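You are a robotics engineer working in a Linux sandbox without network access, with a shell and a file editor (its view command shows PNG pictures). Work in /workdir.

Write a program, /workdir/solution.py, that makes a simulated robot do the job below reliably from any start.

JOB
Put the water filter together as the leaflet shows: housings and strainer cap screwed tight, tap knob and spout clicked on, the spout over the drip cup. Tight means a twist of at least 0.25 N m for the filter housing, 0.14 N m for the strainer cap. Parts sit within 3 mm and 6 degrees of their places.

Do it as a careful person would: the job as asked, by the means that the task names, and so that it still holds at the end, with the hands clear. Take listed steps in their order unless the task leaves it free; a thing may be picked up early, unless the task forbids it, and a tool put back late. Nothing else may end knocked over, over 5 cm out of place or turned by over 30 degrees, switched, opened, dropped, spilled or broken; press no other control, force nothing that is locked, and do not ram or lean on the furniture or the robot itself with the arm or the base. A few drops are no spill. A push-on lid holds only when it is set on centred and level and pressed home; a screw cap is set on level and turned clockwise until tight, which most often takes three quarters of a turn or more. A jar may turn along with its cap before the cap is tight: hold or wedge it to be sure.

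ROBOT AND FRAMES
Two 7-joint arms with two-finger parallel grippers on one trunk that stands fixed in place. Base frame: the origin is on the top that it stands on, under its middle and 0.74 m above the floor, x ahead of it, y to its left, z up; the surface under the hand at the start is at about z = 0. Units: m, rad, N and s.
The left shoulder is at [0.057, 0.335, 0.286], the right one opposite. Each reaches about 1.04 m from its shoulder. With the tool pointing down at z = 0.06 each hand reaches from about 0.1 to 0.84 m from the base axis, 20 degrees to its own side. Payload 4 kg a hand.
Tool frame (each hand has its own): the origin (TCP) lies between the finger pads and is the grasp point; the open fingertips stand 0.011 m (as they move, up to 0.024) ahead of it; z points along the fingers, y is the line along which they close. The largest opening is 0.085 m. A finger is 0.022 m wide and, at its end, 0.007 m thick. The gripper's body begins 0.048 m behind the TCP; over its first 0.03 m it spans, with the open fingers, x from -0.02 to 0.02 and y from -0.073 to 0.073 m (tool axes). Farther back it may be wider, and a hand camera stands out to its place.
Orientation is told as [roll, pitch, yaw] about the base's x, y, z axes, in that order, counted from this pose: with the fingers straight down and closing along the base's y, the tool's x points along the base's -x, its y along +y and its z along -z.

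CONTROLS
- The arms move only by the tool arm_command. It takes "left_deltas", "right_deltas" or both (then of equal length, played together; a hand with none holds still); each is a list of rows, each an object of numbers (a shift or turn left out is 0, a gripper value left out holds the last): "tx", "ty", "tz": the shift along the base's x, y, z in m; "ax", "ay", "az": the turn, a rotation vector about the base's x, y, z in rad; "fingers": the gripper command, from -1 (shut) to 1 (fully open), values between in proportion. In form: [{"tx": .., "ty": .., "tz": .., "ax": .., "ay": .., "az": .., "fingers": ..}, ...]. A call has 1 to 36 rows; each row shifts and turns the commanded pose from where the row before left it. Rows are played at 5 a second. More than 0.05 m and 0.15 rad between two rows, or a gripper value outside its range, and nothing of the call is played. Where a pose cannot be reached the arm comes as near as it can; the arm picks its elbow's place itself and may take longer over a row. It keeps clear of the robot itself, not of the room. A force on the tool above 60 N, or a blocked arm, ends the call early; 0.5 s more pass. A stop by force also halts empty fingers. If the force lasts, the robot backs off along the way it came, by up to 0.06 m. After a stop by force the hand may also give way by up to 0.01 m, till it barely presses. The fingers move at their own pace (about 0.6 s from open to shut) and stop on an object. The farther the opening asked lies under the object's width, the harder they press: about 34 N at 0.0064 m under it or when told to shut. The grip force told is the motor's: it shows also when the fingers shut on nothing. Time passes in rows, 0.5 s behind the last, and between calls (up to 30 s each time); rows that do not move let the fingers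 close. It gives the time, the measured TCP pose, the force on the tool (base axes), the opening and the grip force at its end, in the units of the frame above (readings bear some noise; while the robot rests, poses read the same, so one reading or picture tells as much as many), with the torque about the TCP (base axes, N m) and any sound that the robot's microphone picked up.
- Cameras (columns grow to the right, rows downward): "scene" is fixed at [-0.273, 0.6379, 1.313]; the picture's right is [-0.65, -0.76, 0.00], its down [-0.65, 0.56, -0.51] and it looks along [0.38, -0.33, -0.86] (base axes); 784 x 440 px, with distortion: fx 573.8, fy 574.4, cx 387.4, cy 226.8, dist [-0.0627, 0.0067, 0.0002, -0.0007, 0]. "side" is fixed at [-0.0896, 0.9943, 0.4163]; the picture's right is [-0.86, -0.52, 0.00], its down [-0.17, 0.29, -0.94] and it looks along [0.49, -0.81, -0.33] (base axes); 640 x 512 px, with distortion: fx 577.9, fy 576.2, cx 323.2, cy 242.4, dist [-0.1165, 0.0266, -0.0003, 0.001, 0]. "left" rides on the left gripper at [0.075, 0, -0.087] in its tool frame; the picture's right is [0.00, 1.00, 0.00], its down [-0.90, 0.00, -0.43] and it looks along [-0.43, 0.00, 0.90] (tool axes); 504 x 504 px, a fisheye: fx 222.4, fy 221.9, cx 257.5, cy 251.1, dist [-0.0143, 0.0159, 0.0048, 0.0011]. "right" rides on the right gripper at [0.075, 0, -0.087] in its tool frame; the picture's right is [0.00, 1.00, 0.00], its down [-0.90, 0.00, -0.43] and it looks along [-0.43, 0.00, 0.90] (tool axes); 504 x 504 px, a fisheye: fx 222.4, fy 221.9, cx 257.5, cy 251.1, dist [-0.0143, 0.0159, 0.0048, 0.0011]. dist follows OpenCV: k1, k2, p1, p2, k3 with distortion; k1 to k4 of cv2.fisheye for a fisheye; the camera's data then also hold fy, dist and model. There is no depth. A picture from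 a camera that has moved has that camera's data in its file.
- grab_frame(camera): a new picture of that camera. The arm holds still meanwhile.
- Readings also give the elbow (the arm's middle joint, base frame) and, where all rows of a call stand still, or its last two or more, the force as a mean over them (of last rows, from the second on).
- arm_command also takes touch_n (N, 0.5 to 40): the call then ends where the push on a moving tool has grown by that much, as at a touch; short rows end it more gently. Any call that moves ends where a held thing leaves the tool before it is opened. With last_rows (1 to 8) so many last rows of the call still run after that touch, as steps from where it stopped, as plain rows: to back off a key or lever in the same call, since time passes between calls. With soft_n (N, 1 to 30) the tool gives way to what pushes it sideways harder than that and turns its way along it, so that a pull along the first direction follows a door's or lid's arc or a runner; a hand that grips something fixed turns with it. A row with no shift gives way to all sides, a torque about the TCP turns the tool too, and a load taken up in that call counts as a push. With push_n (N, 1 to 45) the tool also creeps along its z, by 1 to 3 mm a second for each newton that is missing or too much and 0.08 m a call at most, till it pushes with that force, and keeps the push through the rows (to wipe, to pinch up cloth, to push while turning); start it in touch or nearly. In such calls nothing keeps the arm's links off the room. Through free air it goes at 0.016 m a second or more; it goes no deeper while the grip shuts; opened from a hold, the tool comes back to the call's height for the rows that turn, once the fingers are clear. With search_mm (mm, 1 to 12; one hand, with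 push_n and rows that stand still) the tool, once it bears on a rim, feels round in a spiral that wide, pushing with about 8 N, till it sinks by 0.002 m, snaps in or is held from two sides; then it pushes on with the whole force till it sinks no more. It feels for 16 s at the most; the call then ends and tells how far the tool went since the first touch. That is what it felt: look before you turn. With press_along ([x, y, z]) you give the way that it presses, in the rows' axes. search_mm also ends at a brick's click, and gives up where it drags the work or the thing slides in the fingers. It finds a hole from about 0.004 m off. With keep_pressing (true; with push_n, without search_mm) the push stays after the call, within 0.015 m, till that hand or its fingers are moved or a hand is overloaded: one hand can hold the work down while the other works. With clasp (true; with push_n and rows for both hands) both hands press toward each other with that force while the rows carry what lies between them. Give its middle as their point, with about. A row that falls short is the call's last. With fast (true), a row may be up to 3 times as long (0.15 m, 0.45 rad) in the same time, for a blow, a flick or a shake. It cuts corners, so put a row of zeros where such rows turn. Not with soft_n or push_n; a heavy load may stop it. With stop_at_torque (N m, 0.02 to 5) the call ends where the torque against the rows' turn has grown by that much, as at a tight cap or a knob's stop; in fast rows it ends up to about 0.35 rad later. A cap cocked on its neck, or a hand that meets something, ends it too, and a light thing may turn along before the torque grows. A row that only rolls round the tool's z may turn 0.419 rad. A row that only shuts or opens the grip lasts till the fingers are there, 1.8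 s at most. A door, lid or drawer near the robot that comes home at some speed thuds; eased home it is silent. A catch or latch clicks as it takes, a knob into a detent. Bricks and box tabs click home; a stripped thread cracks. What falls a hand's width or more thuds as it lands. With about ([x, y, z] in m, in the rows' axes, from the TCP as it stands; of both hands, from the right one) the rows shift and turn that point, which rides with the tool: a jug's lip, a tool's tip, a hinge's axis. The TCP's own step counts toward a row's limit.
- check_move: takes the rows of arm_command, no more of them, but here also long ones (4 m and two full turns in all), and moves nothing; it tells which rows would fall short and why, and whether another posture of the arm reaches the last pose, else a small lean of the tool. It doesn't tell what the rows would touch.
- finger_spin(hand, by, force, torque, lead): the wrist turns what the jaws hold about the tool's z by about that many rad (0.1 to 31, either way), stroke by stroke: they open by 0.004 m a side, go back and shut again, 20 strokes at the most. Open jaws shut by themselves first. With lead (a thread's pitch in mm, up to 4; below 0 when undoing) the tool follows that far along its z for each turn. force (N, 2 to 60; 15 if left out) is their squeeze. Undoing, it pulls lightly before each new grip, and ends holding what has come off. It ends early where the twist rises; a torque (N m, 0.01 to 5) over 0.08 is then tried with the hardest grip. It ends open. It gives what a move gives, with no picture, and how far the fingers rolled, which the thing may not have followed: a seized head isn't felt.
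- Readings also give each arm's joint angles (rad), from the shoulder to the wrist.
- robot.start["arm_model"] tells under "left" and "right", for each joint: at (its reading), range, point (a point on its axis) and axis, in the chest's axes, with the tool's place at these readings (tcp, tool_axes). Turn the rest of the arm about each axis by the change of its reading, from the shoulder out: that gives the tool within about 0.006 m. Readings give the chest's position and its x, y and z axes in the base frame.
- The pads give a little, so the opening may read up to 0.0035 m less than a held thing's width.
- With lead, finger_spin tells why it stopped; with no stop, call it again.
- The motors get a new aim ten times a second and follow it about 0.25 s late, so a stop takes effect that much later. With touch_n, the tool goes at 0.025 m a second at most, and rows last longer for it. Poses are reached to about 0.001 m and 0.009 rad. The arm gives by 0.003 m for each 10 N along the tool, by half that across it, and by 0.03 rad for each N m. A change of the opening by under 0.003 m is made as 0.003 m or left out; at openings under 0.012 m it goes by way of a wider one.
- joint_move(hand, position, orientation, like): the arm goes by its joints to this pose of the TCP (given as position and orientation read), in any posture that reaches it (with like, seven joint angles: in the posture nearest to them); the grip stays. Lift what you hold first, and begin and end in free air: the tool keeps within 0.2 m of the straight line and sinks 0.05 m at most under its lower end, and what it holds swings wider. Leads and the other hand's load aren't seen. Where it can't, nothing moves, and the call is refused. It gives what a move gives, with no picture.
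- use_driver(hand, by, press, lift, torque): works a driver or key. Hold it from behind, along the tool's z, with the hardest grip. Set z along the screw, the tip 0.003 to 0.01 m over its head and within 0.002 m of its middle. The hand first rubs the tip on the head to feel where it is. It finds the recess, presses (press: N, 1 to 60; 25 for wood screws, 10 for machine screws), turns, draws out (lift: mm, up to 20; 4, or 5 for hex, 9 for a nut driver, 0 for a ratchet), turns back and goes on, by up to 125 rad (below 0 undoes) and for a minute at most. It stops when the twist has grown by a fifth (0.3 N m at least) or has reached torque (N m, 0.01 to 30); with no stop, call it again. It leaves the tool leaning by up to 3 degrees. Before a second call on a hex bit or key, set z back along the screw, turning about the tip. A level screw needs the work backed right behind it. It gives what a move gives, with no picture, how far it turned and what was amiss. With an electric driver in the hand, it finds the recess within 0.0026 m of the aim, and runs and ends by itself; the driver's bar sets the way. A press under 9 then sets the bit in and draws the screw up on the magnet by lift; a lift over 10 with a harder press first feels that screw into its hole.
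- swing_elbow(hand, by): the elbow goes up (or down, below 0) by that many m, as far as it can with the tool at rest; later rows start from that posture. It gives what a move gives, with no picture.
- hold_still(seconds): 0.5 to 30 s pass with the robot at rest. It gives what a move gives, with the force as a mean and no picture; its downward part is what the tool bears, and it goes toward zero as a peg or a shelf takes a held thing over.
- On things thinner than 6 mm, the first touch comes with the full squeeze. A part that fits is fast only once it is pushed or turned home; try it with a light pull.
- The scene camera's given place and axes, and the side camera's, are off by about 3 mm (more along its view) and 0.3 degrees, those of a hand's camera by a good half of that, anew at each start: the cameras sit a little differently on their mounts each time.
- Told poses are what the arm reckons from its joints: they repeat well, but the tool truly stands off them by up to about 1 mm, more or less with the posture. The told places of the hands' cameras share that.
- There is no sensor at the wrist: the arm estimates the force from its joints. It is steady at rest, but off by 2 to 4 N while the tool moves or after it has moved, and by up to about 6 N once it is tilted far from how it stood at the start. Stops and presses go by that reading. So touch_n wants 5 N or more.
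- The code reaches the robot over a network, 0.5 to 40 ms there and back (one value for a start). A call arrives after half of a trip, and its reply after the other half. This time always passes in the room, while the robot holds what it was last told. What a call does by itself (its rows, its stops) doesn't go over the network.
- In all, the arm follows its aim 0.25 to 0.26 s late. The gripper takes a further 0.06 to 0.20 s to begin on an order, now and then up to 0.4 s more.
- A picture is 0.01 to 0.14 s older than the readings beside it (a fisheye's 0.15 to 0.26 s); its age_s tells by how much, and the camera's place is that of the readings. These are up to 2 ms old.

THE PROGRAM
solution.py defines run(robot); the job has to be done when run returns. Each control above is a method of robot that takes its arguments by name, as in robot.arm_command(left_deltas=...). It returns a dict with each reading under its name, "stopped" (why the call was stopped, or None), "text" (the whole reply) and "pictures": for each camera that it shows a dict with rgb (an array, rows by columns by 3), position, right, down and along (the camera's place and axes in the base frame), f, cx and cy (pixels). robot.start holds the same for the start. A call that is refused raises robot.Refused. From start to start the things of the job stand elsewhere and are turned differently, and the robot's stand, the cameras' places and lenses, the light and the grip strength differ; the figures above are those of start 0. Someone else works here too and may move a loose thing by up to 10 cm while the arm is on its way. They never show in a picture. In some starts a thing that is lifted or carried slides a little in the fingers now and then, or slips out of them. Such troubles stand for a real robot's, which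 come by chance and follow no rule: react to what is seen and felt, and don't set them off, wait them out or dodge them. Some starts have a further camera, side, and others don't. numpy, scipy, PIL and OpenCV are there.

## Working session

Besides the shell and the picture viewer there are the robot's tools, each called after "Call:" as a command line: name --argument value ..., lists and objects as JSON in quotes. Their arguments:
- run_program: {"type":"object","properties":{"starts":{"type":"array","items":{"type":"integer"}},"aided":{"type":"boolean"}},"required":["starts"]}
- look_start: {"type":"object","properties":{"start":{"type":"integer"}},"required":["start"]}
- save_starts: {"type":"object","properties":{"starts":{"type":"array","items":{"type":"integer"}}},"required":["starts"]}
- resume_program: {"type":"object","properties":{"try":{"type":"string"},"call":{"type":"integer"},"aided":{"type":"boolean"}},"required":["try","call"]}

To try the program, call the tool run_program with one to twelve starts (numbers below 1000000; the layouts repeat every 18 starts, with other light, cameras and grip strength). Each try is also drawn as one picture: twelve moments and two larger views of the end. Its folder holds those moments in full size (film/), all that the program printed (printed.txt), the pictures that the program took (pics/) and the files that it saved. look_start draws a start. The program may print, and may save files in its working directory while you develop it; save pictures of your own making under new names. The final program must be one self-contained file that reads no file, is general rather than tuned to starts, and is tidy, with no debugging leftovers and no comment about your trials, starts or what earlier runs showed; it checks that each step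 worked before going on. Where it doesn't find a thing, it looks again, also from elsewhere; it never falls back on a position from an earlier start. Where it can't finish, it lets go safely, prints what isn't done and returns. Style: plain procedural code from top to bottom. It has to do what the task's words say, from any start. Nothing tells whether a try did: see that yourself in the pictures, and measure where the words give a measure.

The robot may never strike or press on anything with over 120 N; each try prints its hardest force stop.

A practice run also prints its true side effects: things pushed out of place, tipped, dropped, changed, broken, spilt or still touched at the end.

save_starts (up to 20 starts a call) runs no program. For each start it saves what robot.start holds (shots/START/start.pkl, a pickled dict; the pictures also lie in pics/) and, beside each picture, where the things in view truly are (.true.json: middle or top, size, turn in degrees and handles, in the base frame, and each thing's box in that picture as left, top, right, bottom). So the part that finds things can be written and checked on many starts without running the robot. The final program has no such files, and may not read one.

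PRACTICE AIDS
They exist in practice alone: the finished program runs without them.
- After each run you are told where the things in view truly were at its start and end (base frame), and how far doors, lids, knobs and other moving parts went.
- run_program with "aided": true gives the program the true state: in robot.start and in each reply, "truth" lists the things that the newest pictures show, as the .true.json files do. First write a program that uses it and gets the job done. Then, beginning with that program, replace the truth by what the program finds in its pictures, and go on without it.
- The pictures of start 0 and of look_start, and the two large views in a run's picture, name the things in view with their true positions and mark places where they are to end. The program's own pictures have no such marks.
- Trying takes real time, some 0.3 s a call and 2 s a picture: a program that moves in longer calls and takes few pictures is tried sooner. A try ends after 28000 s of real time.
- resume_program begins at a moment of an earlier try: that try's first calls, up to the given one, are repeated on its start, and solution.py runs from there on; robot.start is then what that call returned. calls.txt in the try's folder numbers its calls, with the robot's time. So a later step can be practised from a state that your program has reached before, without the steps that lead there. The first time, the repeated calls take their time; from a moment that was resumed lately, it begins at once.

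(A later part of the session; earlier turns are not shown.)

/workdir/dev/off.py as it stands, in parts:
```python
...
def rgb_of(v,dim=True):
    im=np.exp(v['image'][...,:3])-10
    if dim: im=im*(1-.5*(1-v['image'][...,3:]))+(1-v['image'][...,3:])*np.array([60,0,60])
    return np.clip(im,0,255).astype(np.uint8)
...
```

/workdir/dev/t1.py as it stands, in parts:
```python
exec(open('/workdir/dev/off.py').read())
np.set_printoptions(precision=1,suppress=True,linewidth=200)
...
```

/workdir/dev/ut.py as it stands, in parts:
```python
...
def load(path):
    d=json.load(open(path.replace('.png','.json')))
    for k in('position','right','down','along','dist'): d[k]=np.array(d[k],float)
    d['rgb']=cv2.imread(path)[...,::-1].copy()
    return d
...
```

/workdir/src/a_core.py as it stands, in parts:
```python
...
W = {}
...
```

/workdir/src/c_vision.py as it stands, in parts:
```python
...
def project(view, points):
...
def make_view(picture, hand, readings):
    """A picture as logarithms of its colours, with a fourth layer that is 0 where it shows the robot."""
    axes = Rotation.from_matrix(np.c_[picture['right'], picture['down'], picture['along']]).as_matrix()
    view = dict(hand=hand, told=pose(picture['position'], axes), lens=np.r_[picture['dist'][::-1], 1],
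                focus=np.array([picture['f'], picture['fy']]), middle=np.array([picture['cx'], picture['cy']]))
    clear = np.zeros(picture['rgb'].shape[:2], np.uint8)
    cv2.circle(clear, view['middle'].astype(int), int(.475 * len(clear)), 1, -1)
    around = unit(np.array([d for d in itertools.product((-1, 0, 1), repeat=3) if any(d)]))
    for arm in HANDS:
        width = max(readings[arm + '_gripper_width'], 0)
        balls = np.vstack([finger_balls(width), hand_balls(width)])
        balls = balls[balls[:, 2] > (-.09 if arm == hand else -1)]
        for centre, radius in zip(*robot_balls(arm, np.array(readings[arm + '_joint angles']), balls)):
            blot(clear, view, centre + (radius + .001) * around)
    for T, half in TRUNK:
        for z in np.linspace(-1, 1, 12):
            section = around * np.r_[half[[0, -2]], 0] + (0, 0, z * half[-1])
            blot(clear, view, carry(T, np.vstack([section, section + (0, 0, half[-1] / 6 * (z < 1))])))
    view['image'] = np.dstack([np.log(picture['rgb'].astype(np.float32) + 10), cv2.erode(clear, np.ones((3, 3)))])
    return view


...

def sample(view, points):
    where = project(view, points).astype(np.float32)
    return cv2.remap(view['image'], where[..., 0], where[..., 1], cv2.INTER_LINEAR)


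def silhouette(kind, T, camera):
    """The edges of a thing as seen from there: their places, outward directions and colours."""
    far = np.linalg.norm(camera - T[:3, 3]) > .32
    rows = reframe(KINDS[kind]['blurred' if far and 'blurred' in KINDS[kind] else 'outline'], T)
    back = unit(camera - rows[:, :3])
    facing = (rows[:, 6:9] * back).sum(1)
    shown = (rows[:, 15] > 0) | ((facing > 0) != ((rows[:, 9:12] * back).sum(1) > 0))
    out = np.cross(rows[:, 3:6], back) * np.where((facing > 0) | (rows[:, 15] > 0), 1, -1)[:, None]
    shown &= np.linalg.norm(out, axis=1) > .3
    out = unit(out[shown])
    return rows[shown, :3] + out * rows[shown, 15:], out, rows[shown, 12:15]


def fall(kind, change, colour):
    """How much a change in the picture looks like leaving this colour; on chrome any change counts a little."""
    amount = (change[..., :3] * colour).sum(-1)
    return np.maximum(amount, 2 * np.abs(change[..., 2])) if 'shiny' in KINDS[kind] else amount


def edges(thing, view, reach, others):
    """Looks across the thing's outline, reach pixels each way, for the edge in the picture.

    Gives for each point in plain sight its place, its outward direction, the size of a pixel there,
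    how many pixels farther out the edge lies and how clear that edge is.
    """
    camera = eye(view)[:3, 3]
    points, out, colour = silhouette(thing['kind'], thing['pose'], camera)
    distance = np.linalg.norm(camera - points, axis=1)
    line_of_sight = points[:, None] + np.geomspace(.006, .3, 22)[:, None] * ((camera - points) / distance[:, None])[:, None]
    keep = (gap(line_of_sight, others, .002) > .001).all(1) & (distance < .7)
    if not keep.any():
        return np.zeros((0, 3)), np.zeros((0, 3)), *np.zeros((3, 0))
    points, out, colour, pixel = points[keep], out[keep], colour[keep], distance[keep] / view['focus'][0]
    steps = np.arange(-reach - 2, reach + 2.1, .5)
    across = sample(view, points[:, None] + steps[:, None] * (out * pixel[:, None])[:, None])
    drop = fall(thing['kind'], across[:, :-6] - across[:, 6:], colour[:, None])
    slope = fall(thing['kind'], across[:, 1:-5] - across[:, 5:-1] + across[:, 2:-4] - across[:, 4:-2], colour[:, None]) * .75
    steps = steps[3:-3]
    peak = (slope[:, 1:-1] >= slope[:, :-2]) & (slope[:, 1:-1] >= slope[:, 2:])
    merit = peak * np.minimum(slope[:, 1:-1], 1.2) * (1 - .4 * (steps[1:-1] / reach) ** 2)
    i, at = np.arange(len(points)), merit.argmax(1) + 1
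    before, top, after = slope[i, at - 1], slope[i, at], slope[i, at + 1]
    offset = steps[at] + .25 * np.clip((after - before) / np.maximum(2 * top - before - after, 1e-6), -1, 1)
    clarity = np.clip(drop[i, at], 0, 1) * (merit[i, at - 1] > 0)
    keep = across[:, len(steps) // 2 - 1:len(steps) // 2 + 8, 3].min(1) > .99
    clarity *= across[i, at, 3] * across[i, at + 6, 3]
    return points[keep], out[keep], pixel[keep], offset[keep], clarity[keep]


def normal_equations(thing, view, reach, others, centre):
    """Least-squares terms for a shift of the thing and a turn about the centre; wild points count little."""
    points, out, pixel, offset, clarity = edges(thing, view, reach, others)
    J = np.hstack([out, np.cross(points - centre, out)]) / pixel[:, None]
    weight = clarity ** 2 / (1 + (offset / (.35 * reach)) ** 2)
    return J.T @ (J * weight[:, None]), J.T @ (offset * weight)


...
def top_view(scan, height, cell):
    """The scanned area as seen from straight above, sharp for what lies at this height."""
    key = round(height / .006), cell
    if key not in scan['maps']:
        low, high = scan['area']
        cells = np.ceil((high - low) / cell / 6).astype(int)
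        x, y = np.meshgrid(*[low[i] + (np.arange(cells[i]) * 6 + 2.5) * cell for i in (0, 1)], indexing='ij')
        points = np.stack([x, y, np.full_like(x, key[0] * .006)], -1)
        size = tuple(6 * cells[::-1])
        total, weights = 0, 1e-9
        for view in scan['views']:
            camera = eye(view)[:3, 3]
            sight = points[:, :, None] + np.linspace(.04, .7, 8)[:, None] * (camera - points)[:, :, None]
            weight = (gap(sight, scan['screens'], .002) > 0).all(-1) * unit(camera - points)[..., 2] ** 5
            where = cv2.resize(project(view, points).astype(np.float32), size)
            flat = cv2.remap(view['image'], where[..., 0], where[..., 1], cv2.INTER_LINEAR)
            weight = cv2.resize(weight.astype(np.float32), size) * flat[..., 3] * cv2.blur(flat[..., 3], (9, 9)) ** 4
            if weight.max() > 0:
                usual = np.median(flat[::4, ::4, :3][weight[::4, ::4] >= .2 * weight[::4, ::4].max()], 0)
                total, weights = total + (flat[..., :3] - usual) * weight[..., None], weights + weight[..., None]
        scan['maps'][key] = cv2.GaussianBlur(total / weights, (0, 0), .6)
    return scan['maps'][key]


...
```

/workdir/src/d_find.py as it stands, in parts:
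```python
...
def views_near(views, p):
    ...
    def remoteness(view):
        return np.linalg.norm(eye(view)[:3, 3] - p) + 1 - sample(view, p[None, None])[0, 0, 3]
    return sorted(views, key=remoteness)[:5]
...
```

```bash
cd /workdir; cat runs/018_start3/log.txt | cut -c1-260 | grep -v "joint \|<route" | tail -22; echo; cat runs/018_start12/log.txt | cut -c1-200 | grep -v "joint \|<route\|LOOK" | sed -n 22,100p
```

```text
 292.7  #147 arm_c l 20x[   0.     0.    -0.9    0.     0.  -160. ] {'stop_at_torque': 0.33} -> [287.1 -31.3  78.6] F [ 1.2 -1.7 -2.1] Tz -0.08 w 36.0  
 293.6  #148 arm_c l 1x[0. 0. 0. 0. 0. 0.]  -> [286.5 -30.4  79.6] F [-0.6 -0.1 -2.3] Tz -0.15 w 47.2  
 298.4  #149 arm_c l 20x[  0.1  -0.4  -1.2   0.4  -0.  160.4]  -> [286.5 -30.7  77.1] F [-1.9 -0.3 -1. ] Tz 0.01 w 47.2  
 299.5  #150 arm_c l 1x[0. 0. 0. 0. 0. 0.]  -> [286.7 -31.4  77. ] F [-2.1 -0.2 -0.6] Tz 0.02 w 35.6  
 304.4  #151 arm_c l 20x[   0.     0.    -0.9    0.     0.  -160. ] {'stop_at_torque': 0.33} -> [287.4 -30.8  77.4] F [0.  1.  0.2] Tz 0.10 w 36.0  
 305.4  #152 arm_c l 1x[0. 0. 0. 0. 0. 0.]  -> [286.  -30.7  77.2] F [-1.5 -0.2  0.1] Tz -0.07 w 47.2  
 309.9  #153 arm_c l 20x[  0.6  -0.1   0.5  -0.6   0.1 159.6]  -> [286.4 -31.1  77.5] F [ 0.4 -0.6  0.2] Tz -0.09 w 47.2  
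 311.0  #154 arm_c l 1x[0. 0. 0. 0. 0. 0.]  -> [286.4 -31.6  77.7] F [0.6 0.  2.2] Tz -0.14 w 35.6  
 311.9  #155 arm_c l 20x[   0.     0.    -0.9    0.     0.  -160. ] {'stop_at_torque': 0.33} -> [286.6 -31.4  77.6] F [-0.4 -0.9  1.7] Tz -0.29 w 36.0 STOP: stopped in row 2 (left hand): the torque grew by the amount asked; the commanded pose is now the measur
 312.8  #156 arm_c l 1x[0. 0. 0. 0. 0. 0.]  -> [287.  -31.5  77.4] F [ 1.2 -0.6  0.5] Tz -0.04 w 47.2  
 313.7  #157 arm_c l 1x[-0.4  0.7  0.3  0.2  0.4  5.1]  -> [286.6 -31.2  77.6] F [-1.8 -1.1 -0.1] Tz -0.06 w 47.2  
 314.6  #158 arm_c l 1x[0. 0. 0. 0. 0. 0.]  -> [286.7 -31.7  77.9] F [-1.8 -3.5 -0.5] Tz -0.05 w 36.0  
 316.2  #159 arm_c l 20x[   0.     0.    -0.9    0.     0.  -160. ] {'stop_at_torque': 0.33} -> [287.2 -31.4  78. ] F [-0.4 -1.5  0.8] Tz -0.15 w 35.6 STOP: stopped in row 4 (left hand): the torque grew by the amount asked; the commanded pose is now the measur
 317.1  #160 arm_c l 1x[0. 0. 0. 0. 0. 0.]  -> [287.2 -31.3  77.9] F [-0.9 -1.   0.7] Tz 0.01 w 46.7  
 317.8  #161 arm_c l 1x[0. 0. 0. 0. 0. 0.]  -> [287.2 -31.4  78. ] F [-0.9 -0.9  0.6] Tz 0.01 w 46.7  
 319.1  #162 arm_c l 4x[-0.1  0.  20.   0.   0.   0. ] {'touch_n': 12} -> [287.3 -30.8  97.7] F [ 0.1 -1.  -2.4] Tz -0.12 w 46.7  
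 320.0  #163 arm_c l 2x[-0.3 -0.5 30.3  0.1  0.1  0. ]  -> [286.2 -31.7 128.4] F [-1.9  0.6 -1.6] Tz -0.11 w 46.7  
 320.9  #164 arm_c l 2x[ 0.8  0.4 45.6  0.1  0.   0. ]  -> [287.8 -31.4 174.2] F [-0.2  0.5 -1.3] Tz -0.08 w 46.7  
 321.9   #166 LOOK 29 l
 321.9   <follow_base True base@[ 344. -149.   29.] err [0.7 0.1 0.4] tilt 0.2/0 yaw -87.0/-87.0 m0.67 
 321.9  <sits (True,view) cap@[287. -32.  58.] err [-0.  -0.7 -0. ] tilt 0.2/0 m0.77 
 321.9 <screw True  

          stra@[ 87. 106.  16.] err [0.  1.6 0. ] tilt 0.0/0 m0.57
 table [ -95. -815.  725.  480.] [cpu 13.0]
  75.9 >fit_part ring <[-120.    33.5   38.5] 0deg>
  75.9  <plan_move (1.654,right,<[249.6 201.9  35.6] 8deg>,0.007,None)  
  75.9  <plan_move (1.652,right,<[254.9 235.   35.6] 8deg>,0.007,None)  
  75.9  <plan_move (2.062,right,<[ 217.7 -499.2   34.9] 16deg>,0.007,None)  
  75.9  >calibrate_hand right
 112.1  <calibrate_hand None True [ 0.4  0.2 -1. ] [-0.3  0.7  0.2] 
 112.1  >pick ring right <[254.9 235.   35.6] 8deg> 0.007
 122.8   #52 arm_c r 1x[0. 0. 0. 0. 0. 0.]  -> [255.8 228.2 173.3] F [ 0.1 -0.4  0.3] Tz 0.05 w 14.8  
 123.8   <follow_parts None ring@[249. 260.  14.] err [-1.3  0.4 -0.5] tilt 0.0/0 m0.84 
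 128.0   #55 arm_c r 18x[ -1.5  -2.3 -88.2   0.1   0.2   2. ] {'touch_n': 7} -> [253.7 226.5  85.3] F [ 1.1 -0.8  0.9] Tz 0.23 w 14.8  
 129.0   <follow_parts None ring@[248. 260.  15.] err [-1.9  0.2 -0.5] tilt 0.0/0 m0.75 
 129.8   #58 arm_c r 1x[ 0.5 -0.8 -0.3 -0.3 -0.2  1. ]  -> [255.  225.7  85.5] F [ 0.4 -0.6  0.3] Tz 0.03 w 14.8  
 132.5   #59 arm_c r 11x[ -1.9   7.  -50.    0.1   0.2   0. ] {'touch_n': 7} -> [252.4 232.2  35.8] F [ 1.1 -0.8  0.2] Tz 0.13 w 14.8  
 133.4   #60 arm_c r 1x[0. 0. 0. 0. 0. 0.]  -> [252.4 232.2  35.7] F [ 1.  -1.4  0. ] Tz 0.12 w 7.6  
 135.1   #61 arm_c r 6x[ 0.   0.  25.1  0.   0.   0. ] {'touch_n': 12} -> [252.  231.9  60.6] F [ 0.8  0.1 -1.1] Tz 0.02 w 7.6  
 136.8   #62 arm_c r 6x[  0.4   0.3 113.2   0.    0.    0. ]  -> [253.2 231.6 174.3] F [ 1.6 -1.1 -1.2] Tz 0.13 w 7.6  
 136.8  <pick True  
 136.8  >put ring right <[376.8 -19.4  37.9] 0deg> <[-120.    33.5   38.5] 0deg>
 142.1   <follow_load None ring@[375. -21. 156.] err [-1.3 -0.3  1.8] tilt 6.0/5 m0.73 
 142.1   <follow_base True base@[ 341. -141.   29.] err [-1.1 -1.  -0. ] tilt 0.0/0 yaw -90.2/-90.0 m0.62 
 142.9   #67 arm_c r 1x[-0.7  2.1  0.1 -5.5 -2.4  0.2]  -> [385.  -44.8 173.5] F [0.2 0.4 0.5] Tz 0.06 w 7.6  
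 146.0   #68 arm_c r 13x[ -0.1   0.7 -62.6   0.2   0.    0.3] {'touch_n': 7} -> [384.7 -42.6 111. ] F [ 2.4 -1.   0.1] Tz 0.20 w 7.6  
 147.0   <follow_load None ring@[375. -20.  92.] err [-0.8  0.   1.7] tilt 1.4/2 m0.62 
 147.0   <follow_base True base@[ 340. -141.   29.] err [-2.1 -0.7  0.2] tilt 0.1/0 yaw -90.2/-90.0 m0.59 
 147.7   #71 arm_c r 1x[-1.7 -0.5 -0.7 -1.  -1.  -0.2]  -> [383.7 -42.7 111.5] F [-0.4 -0.6 -1.2] Tz 0.02 w 7.6  
 147.7   >set_down ring right <[383.1 -43.   82.8] 1deg> True
 152.1    #72 arm_c r 22x[ -0.6  -0.3 -42.7  -0.1  -0.1   0.1] {'touch_n': 5} -> [383.1 -43.3  78.4] F [1.2 0.1 0.9] Tz 0.17 w 7.6 STOP: stopped in row 19 (right hand): the force on the tool changed b
 152.1   <set_down True  
 153.0   #73 arm_c r 1x[0. 0. 0. 0. 0. 0.]  -> [383.1 -43.4  78.3] F [ 0.8 -0.1  0.5] Tz 0.17 w 15.1  
 154.5   #74 arm_c r 5x[-0.1 -0.4 20.   0.   0.   0. ] {'touch_n': 12} -> [382.8 -43.6  98.3] F [ 1.3 -1.  -0.9] Tz -0.05 w 15.1  
 155.4   #75 arm_c r 2x[ 0.1 -0.9 30.   0.   0.   0. ]  -> [382.9 -45.  128.8] F [ 1.4 -0.9  0.2] Tz -0.12 w 15.1  
 156.3   #76 arm_c r 2x[-0.   0.5 45.2 -0.   0.1  0. ]  -> [383.  -44.7 173.6] F [ 0.7 -0.8 -0.4] Tz -0.08 w 15.1  
 156.3  <put True  
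 157.3   <follow_base True base@[ 341. -140.   29.] err [-1.1 -0.3  0.2] tilt 0.1/0 yaw -90.1/-90.0 m0.60 
 157.3  <sits (False,view) ring@[374. -21.  38.] err [-2.1 -0.8 -9.5] tilt 0.0/15 m0.62 
 157.3  >find_again ring right view
 174.5   >survey
 307.6   <survey None 
          leaf@[ 497.4 -138.8    0.4] tilt 0 m0.45
          base@[ 344. -139.   29.] err [ 2.   1.  -0.5] tilt 0.0/0 yaw -90.2/-90.0 m0.58
          tray@[ 312.7 -507.5   -0.1] tilt 0 m0.52
          tray@[341.5 189.5  -0.2] tilt 0 m0.50
          carb@[ 457. -298.   48.] err [ 0.2  1.  -0.4] tilt 0.0/0 m0.76
          mine@[430. 113.  51.] err [ 4.2  1.4 -0.6] tilt 0.0/0 m0.65
          knob@[ 353. -514.   15.] err [ 0.2 -0.5 -0. ] tilt 0.0/0 m0.83
          ring@[ 213. -469.   15.] err [-0.9  0.4 -0.4] tilt 0.0/0 m0.77
          ring@[251. 171.  14.] err [ 0.8 -0.7 -0.5] tilt 0.0/0 m0.73
          spou@[ 385. -555.   71.] err [ 0.3 -0.2 -0.4] tilt 2.0/2 m0.49
          cap@[114.  46.  15.] err [-0.9  0.8  0.1] tilt 0.0/0 m0.65
          cup@[ 404. -435.   16.] err [-0.   0.1  0.1] tilt 0.0/0 m0.80
          sedi@[ 721. -336.   48.] err [ 399.9 -507.8   -4.5] tilt 0.0/0 m0.62
          hous@[ 172. -297.   30.] err [-0.5  0.7  2.6] tilt 89.4/90 m0.70
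          hous@[567. 172.  26.] err [ 4.7  2.7 -1.5] tilt 89.5/90 m0.55
          hous@[167. -56.  29.] err [1.  0.8 2.1] tilt 89.9/90 m0.54
          stra@[ 86. 106.  16.] err [-1.3  2.3  0.1] tilt 0.0/0 m0.47
 table [ -95. -815.  725.  480.] [cpu 27.4]
 307.6  <find_again None  [cpu 27.7]
 307.6  >survey
 451.1  <survey None 
          leaf@[ 497.4 -138.8    0.4] tilt 0 m0.45
          base@[ 344. -139.   29.] err [ 1.8  0.9 -0.4] tilt 0.0/0 yaw -90.2/-90.0 m0.58
          tray@[ 312.5 -507.5   -0.1] tilt 0 m0.53
          tray@[341.8 189.5  -0.2] tilt 0 m0.50
          carb@[ 457. -298.   48.] err [ 0.2  1.1 -0.4] tilt 0.0/0 m0.76
          mine@[430. 113.  51.] err [ 4.3  1.3 -0.7] tilt 0.0/0 m0.68
          knob@[ 353. -514.   15.] err [ 0.  -0.3 -0. ] tilt 0.0/0 m0.82
          ring@[ 213. -469.   15.] err [-1.   0.4 -0.4] tilt 0.0/0 m0.77
          ring@[251. 171.  14.] err [ 1.  -0.6 -0.5] tilt 0.0/0 m0.72
          spou@[ 385. -555.   71.] err [ 0.2 -0.  -0.4] tilt 2.0/2 m0.48
          cap@[114.  46.  15.] err [-0.9  0.8  0.1] tilt 0.0/0 m0.67
          cup@[ 404. -435.   16.] err [-0.   0.3  0.1] tilt 0.0/0 m0.80
          sedi@[ 722. -335.   48.] err [ 400.6 -507.2   -4.5] tilt 0.0/0 m0.66
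          hous@[ 172. -297.   30.] err [-0.7  0.9  2.7] tilt 89.7/90 m0.68
          hous@[567. 172.  25.] err [ 4.8  2.6 -1.5] tilt 89.3/90 m0.55
          hous@[167. -56.  29.] err [0.9 0.6 1.8] tilt 89.8/90 m0.53
          stra@[ 86. 106.  16.] err [-1.   2.4  0. ] tilt 0.0/0 m0.48
 table [ -95. -815.  725.  480.] [cpu 26.9]
```

```bash
cd /workdir; cat > dev/lg.sh <<'EOF'
#!/bin/bash
# lg.sh RUN [from] [to] : compact log
grep -v "joint .*Tz [-0-9.]* w [-0-9.]*  $\|<route (\|LOOK" runs/$1/log.txt | awk -v a=${2:-0} -v b=${3:-99999} '/^ *[0-9]+\.[0-9] /{t=$1} t>=a && t<=b' | sed 's/ 1x\[0. 0. 0. 0. 0. 0.\]/ grip/; s/STOP: stopped in row \([0-9]*\) ([a-z]* hand): /STOP\1 /; s/the force on the tool changed.*/touch/; s/the torque grew.*/torque/; s/  */ /g; s/arm_c //' | cut -c1-${W:-190}
EOF
chmod +x dev/lg.sh; dev/lg.sh 018_start0 70 200 | tail -60; dev/lg.sh 018_start5 70 260 | grep -v "@.* m0\.[0-9]*$" | tail -70
```

```text
 80.7 <survey None 
 leaf@[506.7 63.6 -0. ] tilt 0 m0.66
 base@[335. 62. 27.] err [ 0.5 0.8 -1.7] tilt 0.0/0 yaw -79.4/-79.0 m0.54
 tray@[339.9 388.3 -0.2] tilt 0 m0.55
 tray@[ 322. -254.2 -0.3] tilt 0 m0.53
 carb@[ 412. -249. 51.] err [-0.8 1.2 -0.6] tilt 0.0/0 m0.83
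 mine@[400. 456. 51.] err [ 0.1 0.5 -0.5] tilt 0.0/0 m0.59
 knob@[ 366. -262. 15.] err [-0.3 0.4 -0.1] tilt 0.0/0 m0.63
 ring@[ 227. -206. 15.] err [-0.8 1.5 -0.5] tilt 0.0/0 m0.80
 ring@[249. 461. 15.] err [-1. 0.5 -0.4] tilt 0.0/0 m0.58
 ring@[249. 372. 15.] err [-0.7 0.2 -0.4] tilt 0.0/0 m0.58
 spou@[ 389. -308. 70.] err [ 0.2 1.9 -0.8] tilt 2.0/2 m0.51
 cap@[178. 161. 15.] err [-0.7 1.1 0. ] tilt 0.0/0 m0.74
 cup@[ 549. -221. 12.] err [-0.6 0.9 0. ] tilt 0.0/0 m0.78
 hous@[138. 476. 29.] err [-0.1 -0.5 1.9] tilt 89.9/90 m0.63
 hous@[ 382. -451. 27.] err [-0.6 2.1 0.1] tilt 90.0/90 m0.60
 hous@[586. 382. 29.] err [-0. -0.1 2.2] tilt 89.8/90 m0.45
 stra@[392. 526. 16.] err [-0. 0.1 0. ] tilt 0.0/0 m0.51
 sedi@[382. 346. 52.] err [ 0.1 0.1 -0.4] tilt 0.0/0 m0.46
 table [ -95. -615. 715. 675.] [cpu 13.8]
 80.7 >fit_part ring <[-40. 33.5 38.5] 0deg>
 80.7 <plan_move (1.929,left,<[ 225.8 -234.4 35.5] 8deg>,0.007,None) 
 80.7 <plan_move (2.465,left,<[276.2 475.1 34.9] 16deg>,0.007,None) 
 80.7 <plan_move (1.679,right,<[249.5 344.2 35.6] 8deg>,0.007,None) 
 80.7 >calibrate_hand right
 119.1 <calibrate_hand None True [ 0.7 1.6 -5.8] [-2. 0.4 -0.1] 
 119.1 >pick ring right <[249.5 344.2 35.6] 8deg> 0.007
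 132.1 #54 r grip -> [249.7 337.2 174.2] F [ 1.6 -0.7 -0.2] Tz -0.02 w 14.9 
 133.1 <follow_parts None ring@[248. 374. 14.] err [-1.6 1.8 -0.5] tilt 0.0/0 m0.87 
 133.9 #57 r grip -> [249.7 337.2 174.1] F [ 1.6 -0.7 -0.3] Tz -0.01 w 14.9 
 133.9 <pick False 
 133.9 <plan_move (1.929,left,<[ 225.8 -234.4 35.5] 8deg>,0.007,None) 
 133.9 <plan_move (2.672,right,<[253.4 429.2 33.9] 24deg>,0.007,None) 
 133.9 <plan_move (1.93,right,<[249.5 342.9 34.9] 16deg>,0.007,None) 
 133.9 >calibrate_hand left
 167.1 <calibrate_hand None True [ 0.6 1.4 -3.8] [-1.3 1. 0.3] 
 167.1 >pick ring left <[ 225.8 -234.4 35.5] 8deg> 0.007
 175.8 #73 l grip -> [ 225.1 -241.7 173.7] F [-0.6 0.5 -0.8] Tz 0.12 w 14.9 
 176.8 <follow_parts None ring@[ 227. -207. 14.] err [-0.7 0.8 -0.5] tilt 0.0/0 m0.81 
 181.0 #76 l 18x[ 1.7 -0.4 -88.8 0. 0.1 1.8] {'touch_n': 7} -> [ 227. -241.6 85.6] F [-0.1 -0.9 -0.2] Tz 0.25 w 14.9 
 182.0 <follow_parts None ring@[ 227. -207. 15.] err [-1.5 1. -0.5] tilt 0.0/0 m0.78 
 182.8 #79 l 1x[-0.9 -0.4 -0.9 -0.1 0. 0.3] -> [ 226.4 -242.4 84.9] F [ 0.7 -1.6 1. ] Tz 0.08 w 14.9 
 185.3 #80 l 10x[ -0.3 7.4 -49.4 0.3 -0.3 -0.1] {'touch_n': 7} -> [ 226.2 -234.5 35. ] F [-0.8 0.2 0.4] Tz 0.21 w 14.9 
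 186.2 #81 l grip -> [ 226. -234.4 36. ] F [-0.2 0.4 0.2] Tz 0.15 w 7.6 
 187.7 #82 l 5x[ 0.2 -0.1 24. 0. 0. 0. ] {'touch_n': 12} -> [ 226.6 -234.7 59.4] F [ 0.6 -0.8 -0.6] Tz -0.33 w 7.6 
 189.6 #83 l 6x[ -0.4 0.2 113.6 0. 0. 0. ] -> [ 225.8 -235. 173.3] F [-0.7 -1. -0.3] Tz -0.12 w 7.6 
 189.6 <pick True 
 189.6 >put ring left <[360.1 107.3 36.8] 0deg> <[-40. 33.5 38.5] 0deg>
 196.0 <follow_load None ring@[359. 107. 154.] err [0.3 1.2 1. ] tilt 5.0/4 m0.82 
 196.0 <follow_base True base@[335. 60. 27.] err [ 0.5 -0.9 -1.8] tilt 0.2/0 yaw -79.2/-79.0 m0.65 
 196.8 #88 l 1x[ 1.8 -0.2 0.8 -3.6 3.5 -0.3] -> [337.7 93. 173.2] F [ 0.2 -0.3 -1.2] Tz -0.09 w 7.6 
 199.9 #89 l 13x[ 0.7 -0.3 -63.4 -0.3 -0.2 0.2] {'touch_n': 7} -> [338.7 93.1 110. ] F [ 0.3 -1. 0.5] Tz 0.15 w 7.6 
 115.3 #52 r grip -> [ 369.1 -496.6 173.9] F [ 0.6 -0.7 -0.2] Tz 0.25 w 42.8 
 116.3 <follow_parts None knob@[ 361. -504. 15.] err [ 0.4 0.6 -0. ] tilt 0.0/0 m0.77 
 120.5 #55 r 18x[ -0.8 0.5 -89.5 0. -0.3 0. ] {'touch_n': 7} -> [ 369.2 -496.7 83.2] F [-0.5 -1.2 -0.7] Tz 0.43 w 42.8 
 121.5 <follow_parts None knob@[ 361. -505. 15.] err [-0.1 -0.1 -0.1] tilt 0.0/0 m0.76 
 122.3 #58 r 1x[-1.4 -0. 0.8 -0.1 0.3 0.1] -> [ 367.9 -497. 84.5] F [-0.7 -0.5 -0.9] Tz 0.31 w 42.8 
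 125.0 #59 r 11x[ -5.6 -6.5 -49.4 0.3 0.1 0.1] {'touch_n': 7} -> [ 362.2 -503.6 35. ] F [-1. -1.4 -0.3] Tz 0.27 w 42.8 
 126.2 #60 r grip -> [ 362.2 -503.6 34.9] F [-0.9 -1.3 -0.5] Tz 0.26 w 31.6 
 127.9 #61 r 6x[ 0. 0. 25.1 0. 0. 0. ] {'touch_n': 12} -> [ 362.1 -503.5 60.2] F [ 0. -0.8 -1.1] Tz 0.14 w 31.6 
 129.8 #62 r 7x[ 0.1 -0.1 120.9 -0. 0. -0. ] -> [ 362.5 -503.6 181.5] F [ 0.3 -0.7 -0.9] Tz 0.39 w 31.6 
 129.8 <pick True 
 129.8 >put knob right <[ 292.1 -179.5 50.8] 0deg> <[ 40. -50.5 51. ] 0deg>
 134.9 <follow_load None knob@[ 292. -179. 161.] err [-0.5 -0.3 0.4] tilt 0.4/0 m0.61 
 134.9 <follow_base True base@[ 343. -138. 29.] err [ 0.9 1.7 -0.5] tilt 0.1/0 yaw -89.8/-90.0 m0.69 
 135.6 #66 r 1x[ 1. 1. -0.6 -0.3 -0.1 -0.3] -> [ 294.3 -177.4 180. ] F [-0.6 -0.6 0.5] Tz 0.42 w 31.6 
 139.6 #67 r 17x[ 0.4 -0. -81.6 0.3 -0. 0.3] {'touch_n': 7} -> [ 294.6 -177.6 98.7] F [-0.5 -2. 0. ] Tz 0.30 w 31.6 
 140.6 <follow_load None knob@[ 292. -178. 79.] err [-0.7 -0.5 0. ] tilt 0.2/0 m0.61 
 140.6 <follow_base True base@[ 343. -138. 29.] err [0.6 1.9 0.3] tilt 0.1/0 yaw -89.9/-90.0 m0.61 
 141.3 #70 r 1x[-0.2 0.2 0.3 0.1 -0.1 -0.3] -> [ 294.8 -177.5 99. ] F [-0.6 -2.2 -0.2] Tz 0.29 w 31.6 
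 141.3 >set_down knob right <[ 294.5 -177.3 71.4] 10deg> True
 143.3 #71 r 6x[ -0.3 0.2 -21.6 0.1 -0.1 0.2] {'touch_n': 7} -> [ 294.3 -177.3 79.3] F [-0.8 -1.8 0.2] Tz 0.38 w 31.6 STOP6 touch
 144.4 #72 r 6x[ 0.2 -0. -11.9 -0.2 0.1 0.2] {'touch_n': 6} -> [ 294.5 -177.4 79.3] F [-0.2 -1.5 0.8] Tz 0.35 w 31.6 STOP3 touch
 150.2 #73 r 6x[0. 0. 0. 0. 0. 0.] {'push_n': 9, 'press_along': [0, 0, -1], 'search_mm': 5} -> [ 293.6 -178.9 71.4] F [-1.1 -1.7 0.3] Tz 0.14 w 31.6 STOP6 it sank and bears again, or is held
 151.2 #74 r 2x[ 0. 0. -4. 0. 0. 0.] {'touch_n': 6} -> [ 293.6 -179. 71.4] F [-0.8 -1.5 0.2] Tz 0.08 w 31.6 STOP2 touch
 152.9 #75 r 6x[0. 0. 0. 0. 0. 0.] {'push_n': 24, 'press_along': [0, 0, -1]} -> [ 293.2 -179.3 68.5] F [-3.4 -2.6 21.5] Tz 0.22 w 31.6 HEARD snap
 152.9 <set_down True 
 154.3 #76 r grip -> [ 293.1 -179.3 68.4] F [-0.9 -1.2 -0.5] Tz 0.23 w 43.2 
 155.6 #77 r 4x[ 2.9 1.6 19.7 0. 0. 0. ] {'touch_n': 12} -> [ 296.4 -176.9 80.1] F [-0.8 -0.6 -0.5] Tz 0.32 w 43.2 
 156.5 #78 r 2x[ 3.9 1.6 37.6 -0. 0. -0. ] -> [ 300.4 -175.3 118.9] F [-1.1 -1.4 0.2] Tz 0.23 w 43.2 
 157.4 #79 r 2x[-0.1 0. 54.8 -0. 0. -0. ] -> [ 299.6 -176. 173. ] F [-0.7 0. 0.6] Tz 0.46 w 43.2 
 157.4 <put True 
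 158.4 <follow_base True base@[ 343. -139. 29.] err [ 0.8 1.2 -0.3] tilt 0.1/0 yaw -89.8/-90.0 m0.69 
 158.4 <sits (True,view) knob@[ 292. -178. 51.] err [0.2 1.8 1.3] tilt 0.0/0 m0.69 
 158.4 <fit_part knob [cpu 1.4]
 158.4 >fit_part cup <[130. -38.5 48. ] 0deg>
 158.4 <plan_move (0.8473,left,<[ 165.9 -228.2 32.4] 0deg>,0.048,None) 
 158.4 >calibrate_hand left
 186.4 <calibrate_hand None True [0.3 1.5 0.4] [-2. -0.1 -0.1] 
 186.4 >pick cup left <[ 165.9 -228.2 32.4] 0deg> 0.048
 194.3 #95 l grip -> [ 165.6 -227.9 173.8] F [-0.8 -0.8 1.4] Tz -0.10 w 59.2 
 195.3 <follow_parts None cup@[ 166. -228. 12.] err [0.2 0.2 0.2] tilt 0.0/0 m0.83 
 199.7 #98 l 19x[ 0.6 0.1 -91.4 -0.1 0.1 -0.1] {'touch_n': 7} -> [ 165.7 -228.2 82.1] F [-0.4 -0.1 1.8] Tz -0.08 w 59.2 
 200.7 <follow_parts None cup@[ 166. -227. 12.] err [-0. 0.6 0.3] tilt 0.0/0 m0.68 
 201.5 #101 l 1x[ 0.3 0.9 0.1 -0. 0.1 -0.1] -> [ 166.7 -227.4 82.6] F [-0.6 0. 1.8] Tz -0.09 w 59.2 
 204.2 #102 l 11x[ -0.7 -0. -50. -0.1 0.1 -0.1] {'touch_n': 7} -> [ 165.4 -227.1 33.4] F [-0.9 -1.1 -0.1] Tz 0.01 w 59.2 
 205.3 #103 l grip -> [ 165.4 -227.2 33.6] F [-1.1 -1.3 0.4] Tz 0.00 w 48.0 
 206.8 #104 l 5x[ 0. 0.1 24.8 0. -0. 0.1] {'touch_n': 12} -> [ 165.3 -227.2 58.9] F [-0.5 -0.7 0.3] Tz -0.13 w 48.0 
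 208.7 #105 l 7x[ 0.1 0.1 124.2 0. 0.1 -0.5] -> [ 165. -227.3 182.4] F [-0.5 0. 0.4] Tz -0.07 w 48.0 
 208.7 <pick True 
 208.7 >put cup left <[ 304.8 -268.9 47.8] 0deg> <[130. -38.5 48. ] 0deg>
 211.8 <follow_load None cup@[ 305. -270. 165.] err [-0.1 -1.1 2.9] tilt 1.1/0 m0.64 
 211.8 <follow_base True base@[ 343. -139. 29.] err [0.5 0.8 0.2] tilt 0.1/0 yaw -90.1/-90.0 m0.61 
 212.5 #109 l 1x[-1.1 1.2 -2.8 -1. -0.2 -0.2] -> [ 303.5 -267.4 180.8] F [-1. -0.2 1.7] Tz -0.07 w 48.0 
 216.6 #110 l 18x[ 0.3 0.4 -86.3 0.1 0.1 -0.1] {'touch_n': 7} -> [ 303.7 -267. 93.8] F [-1.2 -0.3 0.9] Tz 0.02 w 48.0 
 217.7 <follow_load None cup@[ 304. -270. 76.] err [-0.4 -0.9 4. ] tilt 0.2/1 m0.68 
 217.7 <follow_base True base@[ 342. -138. 29.] err [ 0.4 1.9 -0.1] tilt 0.1/0 yaw -90.0/-90.0 m0.63 
 218.4 #113 l 1x[ 0.3 1.7 -0.1 0.2 0. -0.2] -> [ 304.4 -265.8 93.4] F [-0.6 -1. 0.3] Tz 0.05 w 48.0 
 218.4 >set_down cup left <[ 303.7 -265.4 65.6] 1deg> True
 220.1 #114 l 6x[ -0.7 0.4 -21.8 0.2 0. -0.2] {'touch_n': 7} -> [ 303.9 -265.6 74.8] F [-0.5 -1.7 3.9] Tz -0.04 w 48.0 
 237.2 #115 l 6x[0. 0. 0. 0. 0. 0.] {'push_n': 9, 'press_along': [0, 0, -1], 'search_mm': 5} -> [ 303.2 -266.9 68. ] F [-2.5 -4.3 8.3] Tz 0.03 w 47.6 
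 238.6 #116 l 4x[ 0. 0. -6.4 0. 0. 0. ] {'touch_n': 6} -> [ 303.3 -267. 68. ] F [-0.9 -1.3 1.8] Tz -0.02 w 47.6 STOP4 touch
 238.6 <set_down True 
 239.5 #117 l grip -> [ 303.3 -266.9 67.9] F [-1.1 -1.2 1.3] Tz -0.04 w 58.8 
 240.8 #118 l 4x[-0.1 0.6 20. 0. 0. 0. ] {'touch_n': 12} -> [ 303.3 -266.8 88. ] F [-2.3 -0.4 0.4] Tz -0.14 w 58.8 
 241.5 #119 l 1x[-0.4 1.4 29.9 0.1 0. 0. ] -> [ 302.7 -265.2 117.9] F [ 0.3 -0.3 1.3] Tz -0.14 w 58.8 
 242.4 #120 l 2x[ 0.2 -0.2 56.1 0.1 0. 0. ] -> [ 303.2 -265.2 174. ] F [ 0. -1.1 -0.4] Tz 0.11 w 58.8 
 242.4 <put True 
 243.4 <follow_base True base@[ 343. -138. 29.] err [0.6 2.1 0.1] tilt 0.1/0 yaw -90.2/-90.0 m0.75 
 243.4 <sits (False,view) cup@[ 304. -268. 48.] err [-0.1 0.9 -0.1] tilt 0.0/0 m0.82 
 243.4 >find_again cup left view
 259.9 >survey
```

```bash
cd /workdir; python - <<'EOF'
s=open('src/c_vision.py').read()
s=s.replace('''    """A picture as logarithms of its colours, with a fourth layer that is 0 where it shows the robot."""''','''    """A picture with its camera's data, and with a fourth layer that is 0 where it shows the robot."""''')
s=s.replace("view['image'] = np.dstack([np.log(picture['rgb'].astype(np.float32) + 10), cv2.erode(clear, np.ones((3, 3)))])","view['image'] = np.dstack([picture['rgb'], 255 * cv2.erode(clear, np.ones((3, 3)))])")
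old=s[s.index("def sample(view, points):"):s.index("def silhouette(")]
new='''def pixels(view, where):
    """The colours at these places in a picture, kept above 0, and how far they are clear of the robot."""
    values = cv2.remap(view['image'], where[..., 0], where[..., 1], cv2.INTER_LINEAR).astype(np.float32)
    return values[..., :3] + 10, values[..., 3] / 255


def sample(view, points):
    return pixels(view, project(view, points).astype(np.float32))


'''
s=s.replace(old,new)
s=s.replace("amount = (change[..., :3] * colour).sum(-1)","amount = (change * colour).sum(-1)")
old=s[s.index("    across = sample(view, points[:, None] + steps"):s.index("def normal_equations(")]
new='''    across, clear = sample(view, points[:, None] + steps[:, None] * (out * pixel[:, None])[:, None])
    drop = fall(thing['kind'], np.log(across[:, :-6] / across[:, 6:]), colour[:, None])
    change = across[:, 1:-5] - across[:, 5:-1] + across[:, 2:-4] - across[:, 4:-2]
    steps, i = steps[3:-3], np.arange(len(points))[:, None]
    level = (across[:, 1:-7] + across[:, 7:-1]) / 2
    before, top, after = [fall(thing['kind'], part / level, colour[:, None]) for part in (change[:, :-2], change[:, 1:-1], change[:, 2:])]
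    merit = (top >= np.maximum(before, after)) * np.minimum(top, 1.6) * (1 - .4 * (steps[1:-1] / reach) ** 2)
    i, at = np.arange(len(points)), merit.argmax(1)
    offset = steps[at + 1] + .25 * np.clip((after - before) / np.maximum(2 * top - before - after, 1e-6), -1, 1)[i, at]
    clarity = np.clip(drop[i, at + 1], 0, 1) * (merit[i, at] > 0) * clear[i, at + 1] * clear[i, at + 7]
    keep = clear[:, len(steps) // 2 - 1:len(steps) // 2 + 8].min(1) > .99
    return points[keep], out[keep], pixel[keep], offset[keep], clarity[keep]


'''
new=new.replace("steps, i = steps[3:-3], np.arange(len(points))[:, None]","steps = steps[3:-3]")
s=s.replace(old,new)
old=s[s.index("            flat = cv2.remap(view['image'], where"):s.index("        scan['maps'][key] = cv2")]
new='''            flat, clear = pixels(view, where)
            weight = cv2.resize(weight.astype(np.float32), size) * clear * cv2.blur(clear, (9, 9)) ** 4
            if weight.max() > 0:
                usual = np.median(flat[::4, ::4][weight[::4, ::4] >= .2 * weight[::4, ::4].max()], 0)
                total, weights = total + np.log(flat / usual) * weight[..., None], weights + weight[..., None]
'''
s=s.replace(old,new)
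open('src/c_vision.py','w').write(s)
s=open('src/d_find.py').read()
s=s.replace("sample(view, p[None, None])[0, 0, 3]","sample(view, p[None, None])[1][0, 0]")
open('src/d_find.py','w').write(s)
s=open('dev/off.py').read()
s=s.replace("im=np.exp(v['image'][...,:3])-10\n    if dim: im=im*(1-.5*(1-v['image'][...,3:]))+(1-v['image'][...,3:])*np.array([60,0,60])","im=v['image'][...,:3].astype(float); m=1-v['image'][...,3:]/255\n    if dim: im=im*(1-.5*m)+m*np.array([60,0,60])")
s+='''
def load_look(run,n,restore=True):
    pic,hand,rd,state,tr=pickle.load(open('/workdir/runs/%s/looks/%03d.pkl'%(run,n),'rb'))
    pic['rgb']=cv2.imdecode(pic['rgb'],1)
    if restore: W.clear(); W.update(state); W['now']=rd
    v=make_view(pic,hand,rd); v['truth']=tr; v['now']=rd; v['state']=state; return v
def n_looks(run): return len(glob.glob('/workdir/runs/%s/looks/*.pkl'%run))
'''
open('dev/off.py','w').write(s)
EOF
cat dev/sv.py; for r in runs/018*; do ls $r/looks | wc -l; done; du -sh runs/018*
```

```text
import sys,pickle,glob,json; sys.path.insert(0,'/workdir/dev')
from ut import *
def survey(k):
    return pickle.load(open(glob.glob('/workdir/runs/01[23]_start%d/e.pkl'%k)[0],'rb'))['survey']
def truth(k):
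    T={}
    for a in survey(k):
        for t in a[2]: T[(t['name'],round(t['centre'][0],2),round(t['centre'][1],2))]=t
    return list(T.values())
102
525
30
537
75M	runs/018_start0
395M	runs/018_start12
24M	runs/018_start3
377M	runs/018_start5
```

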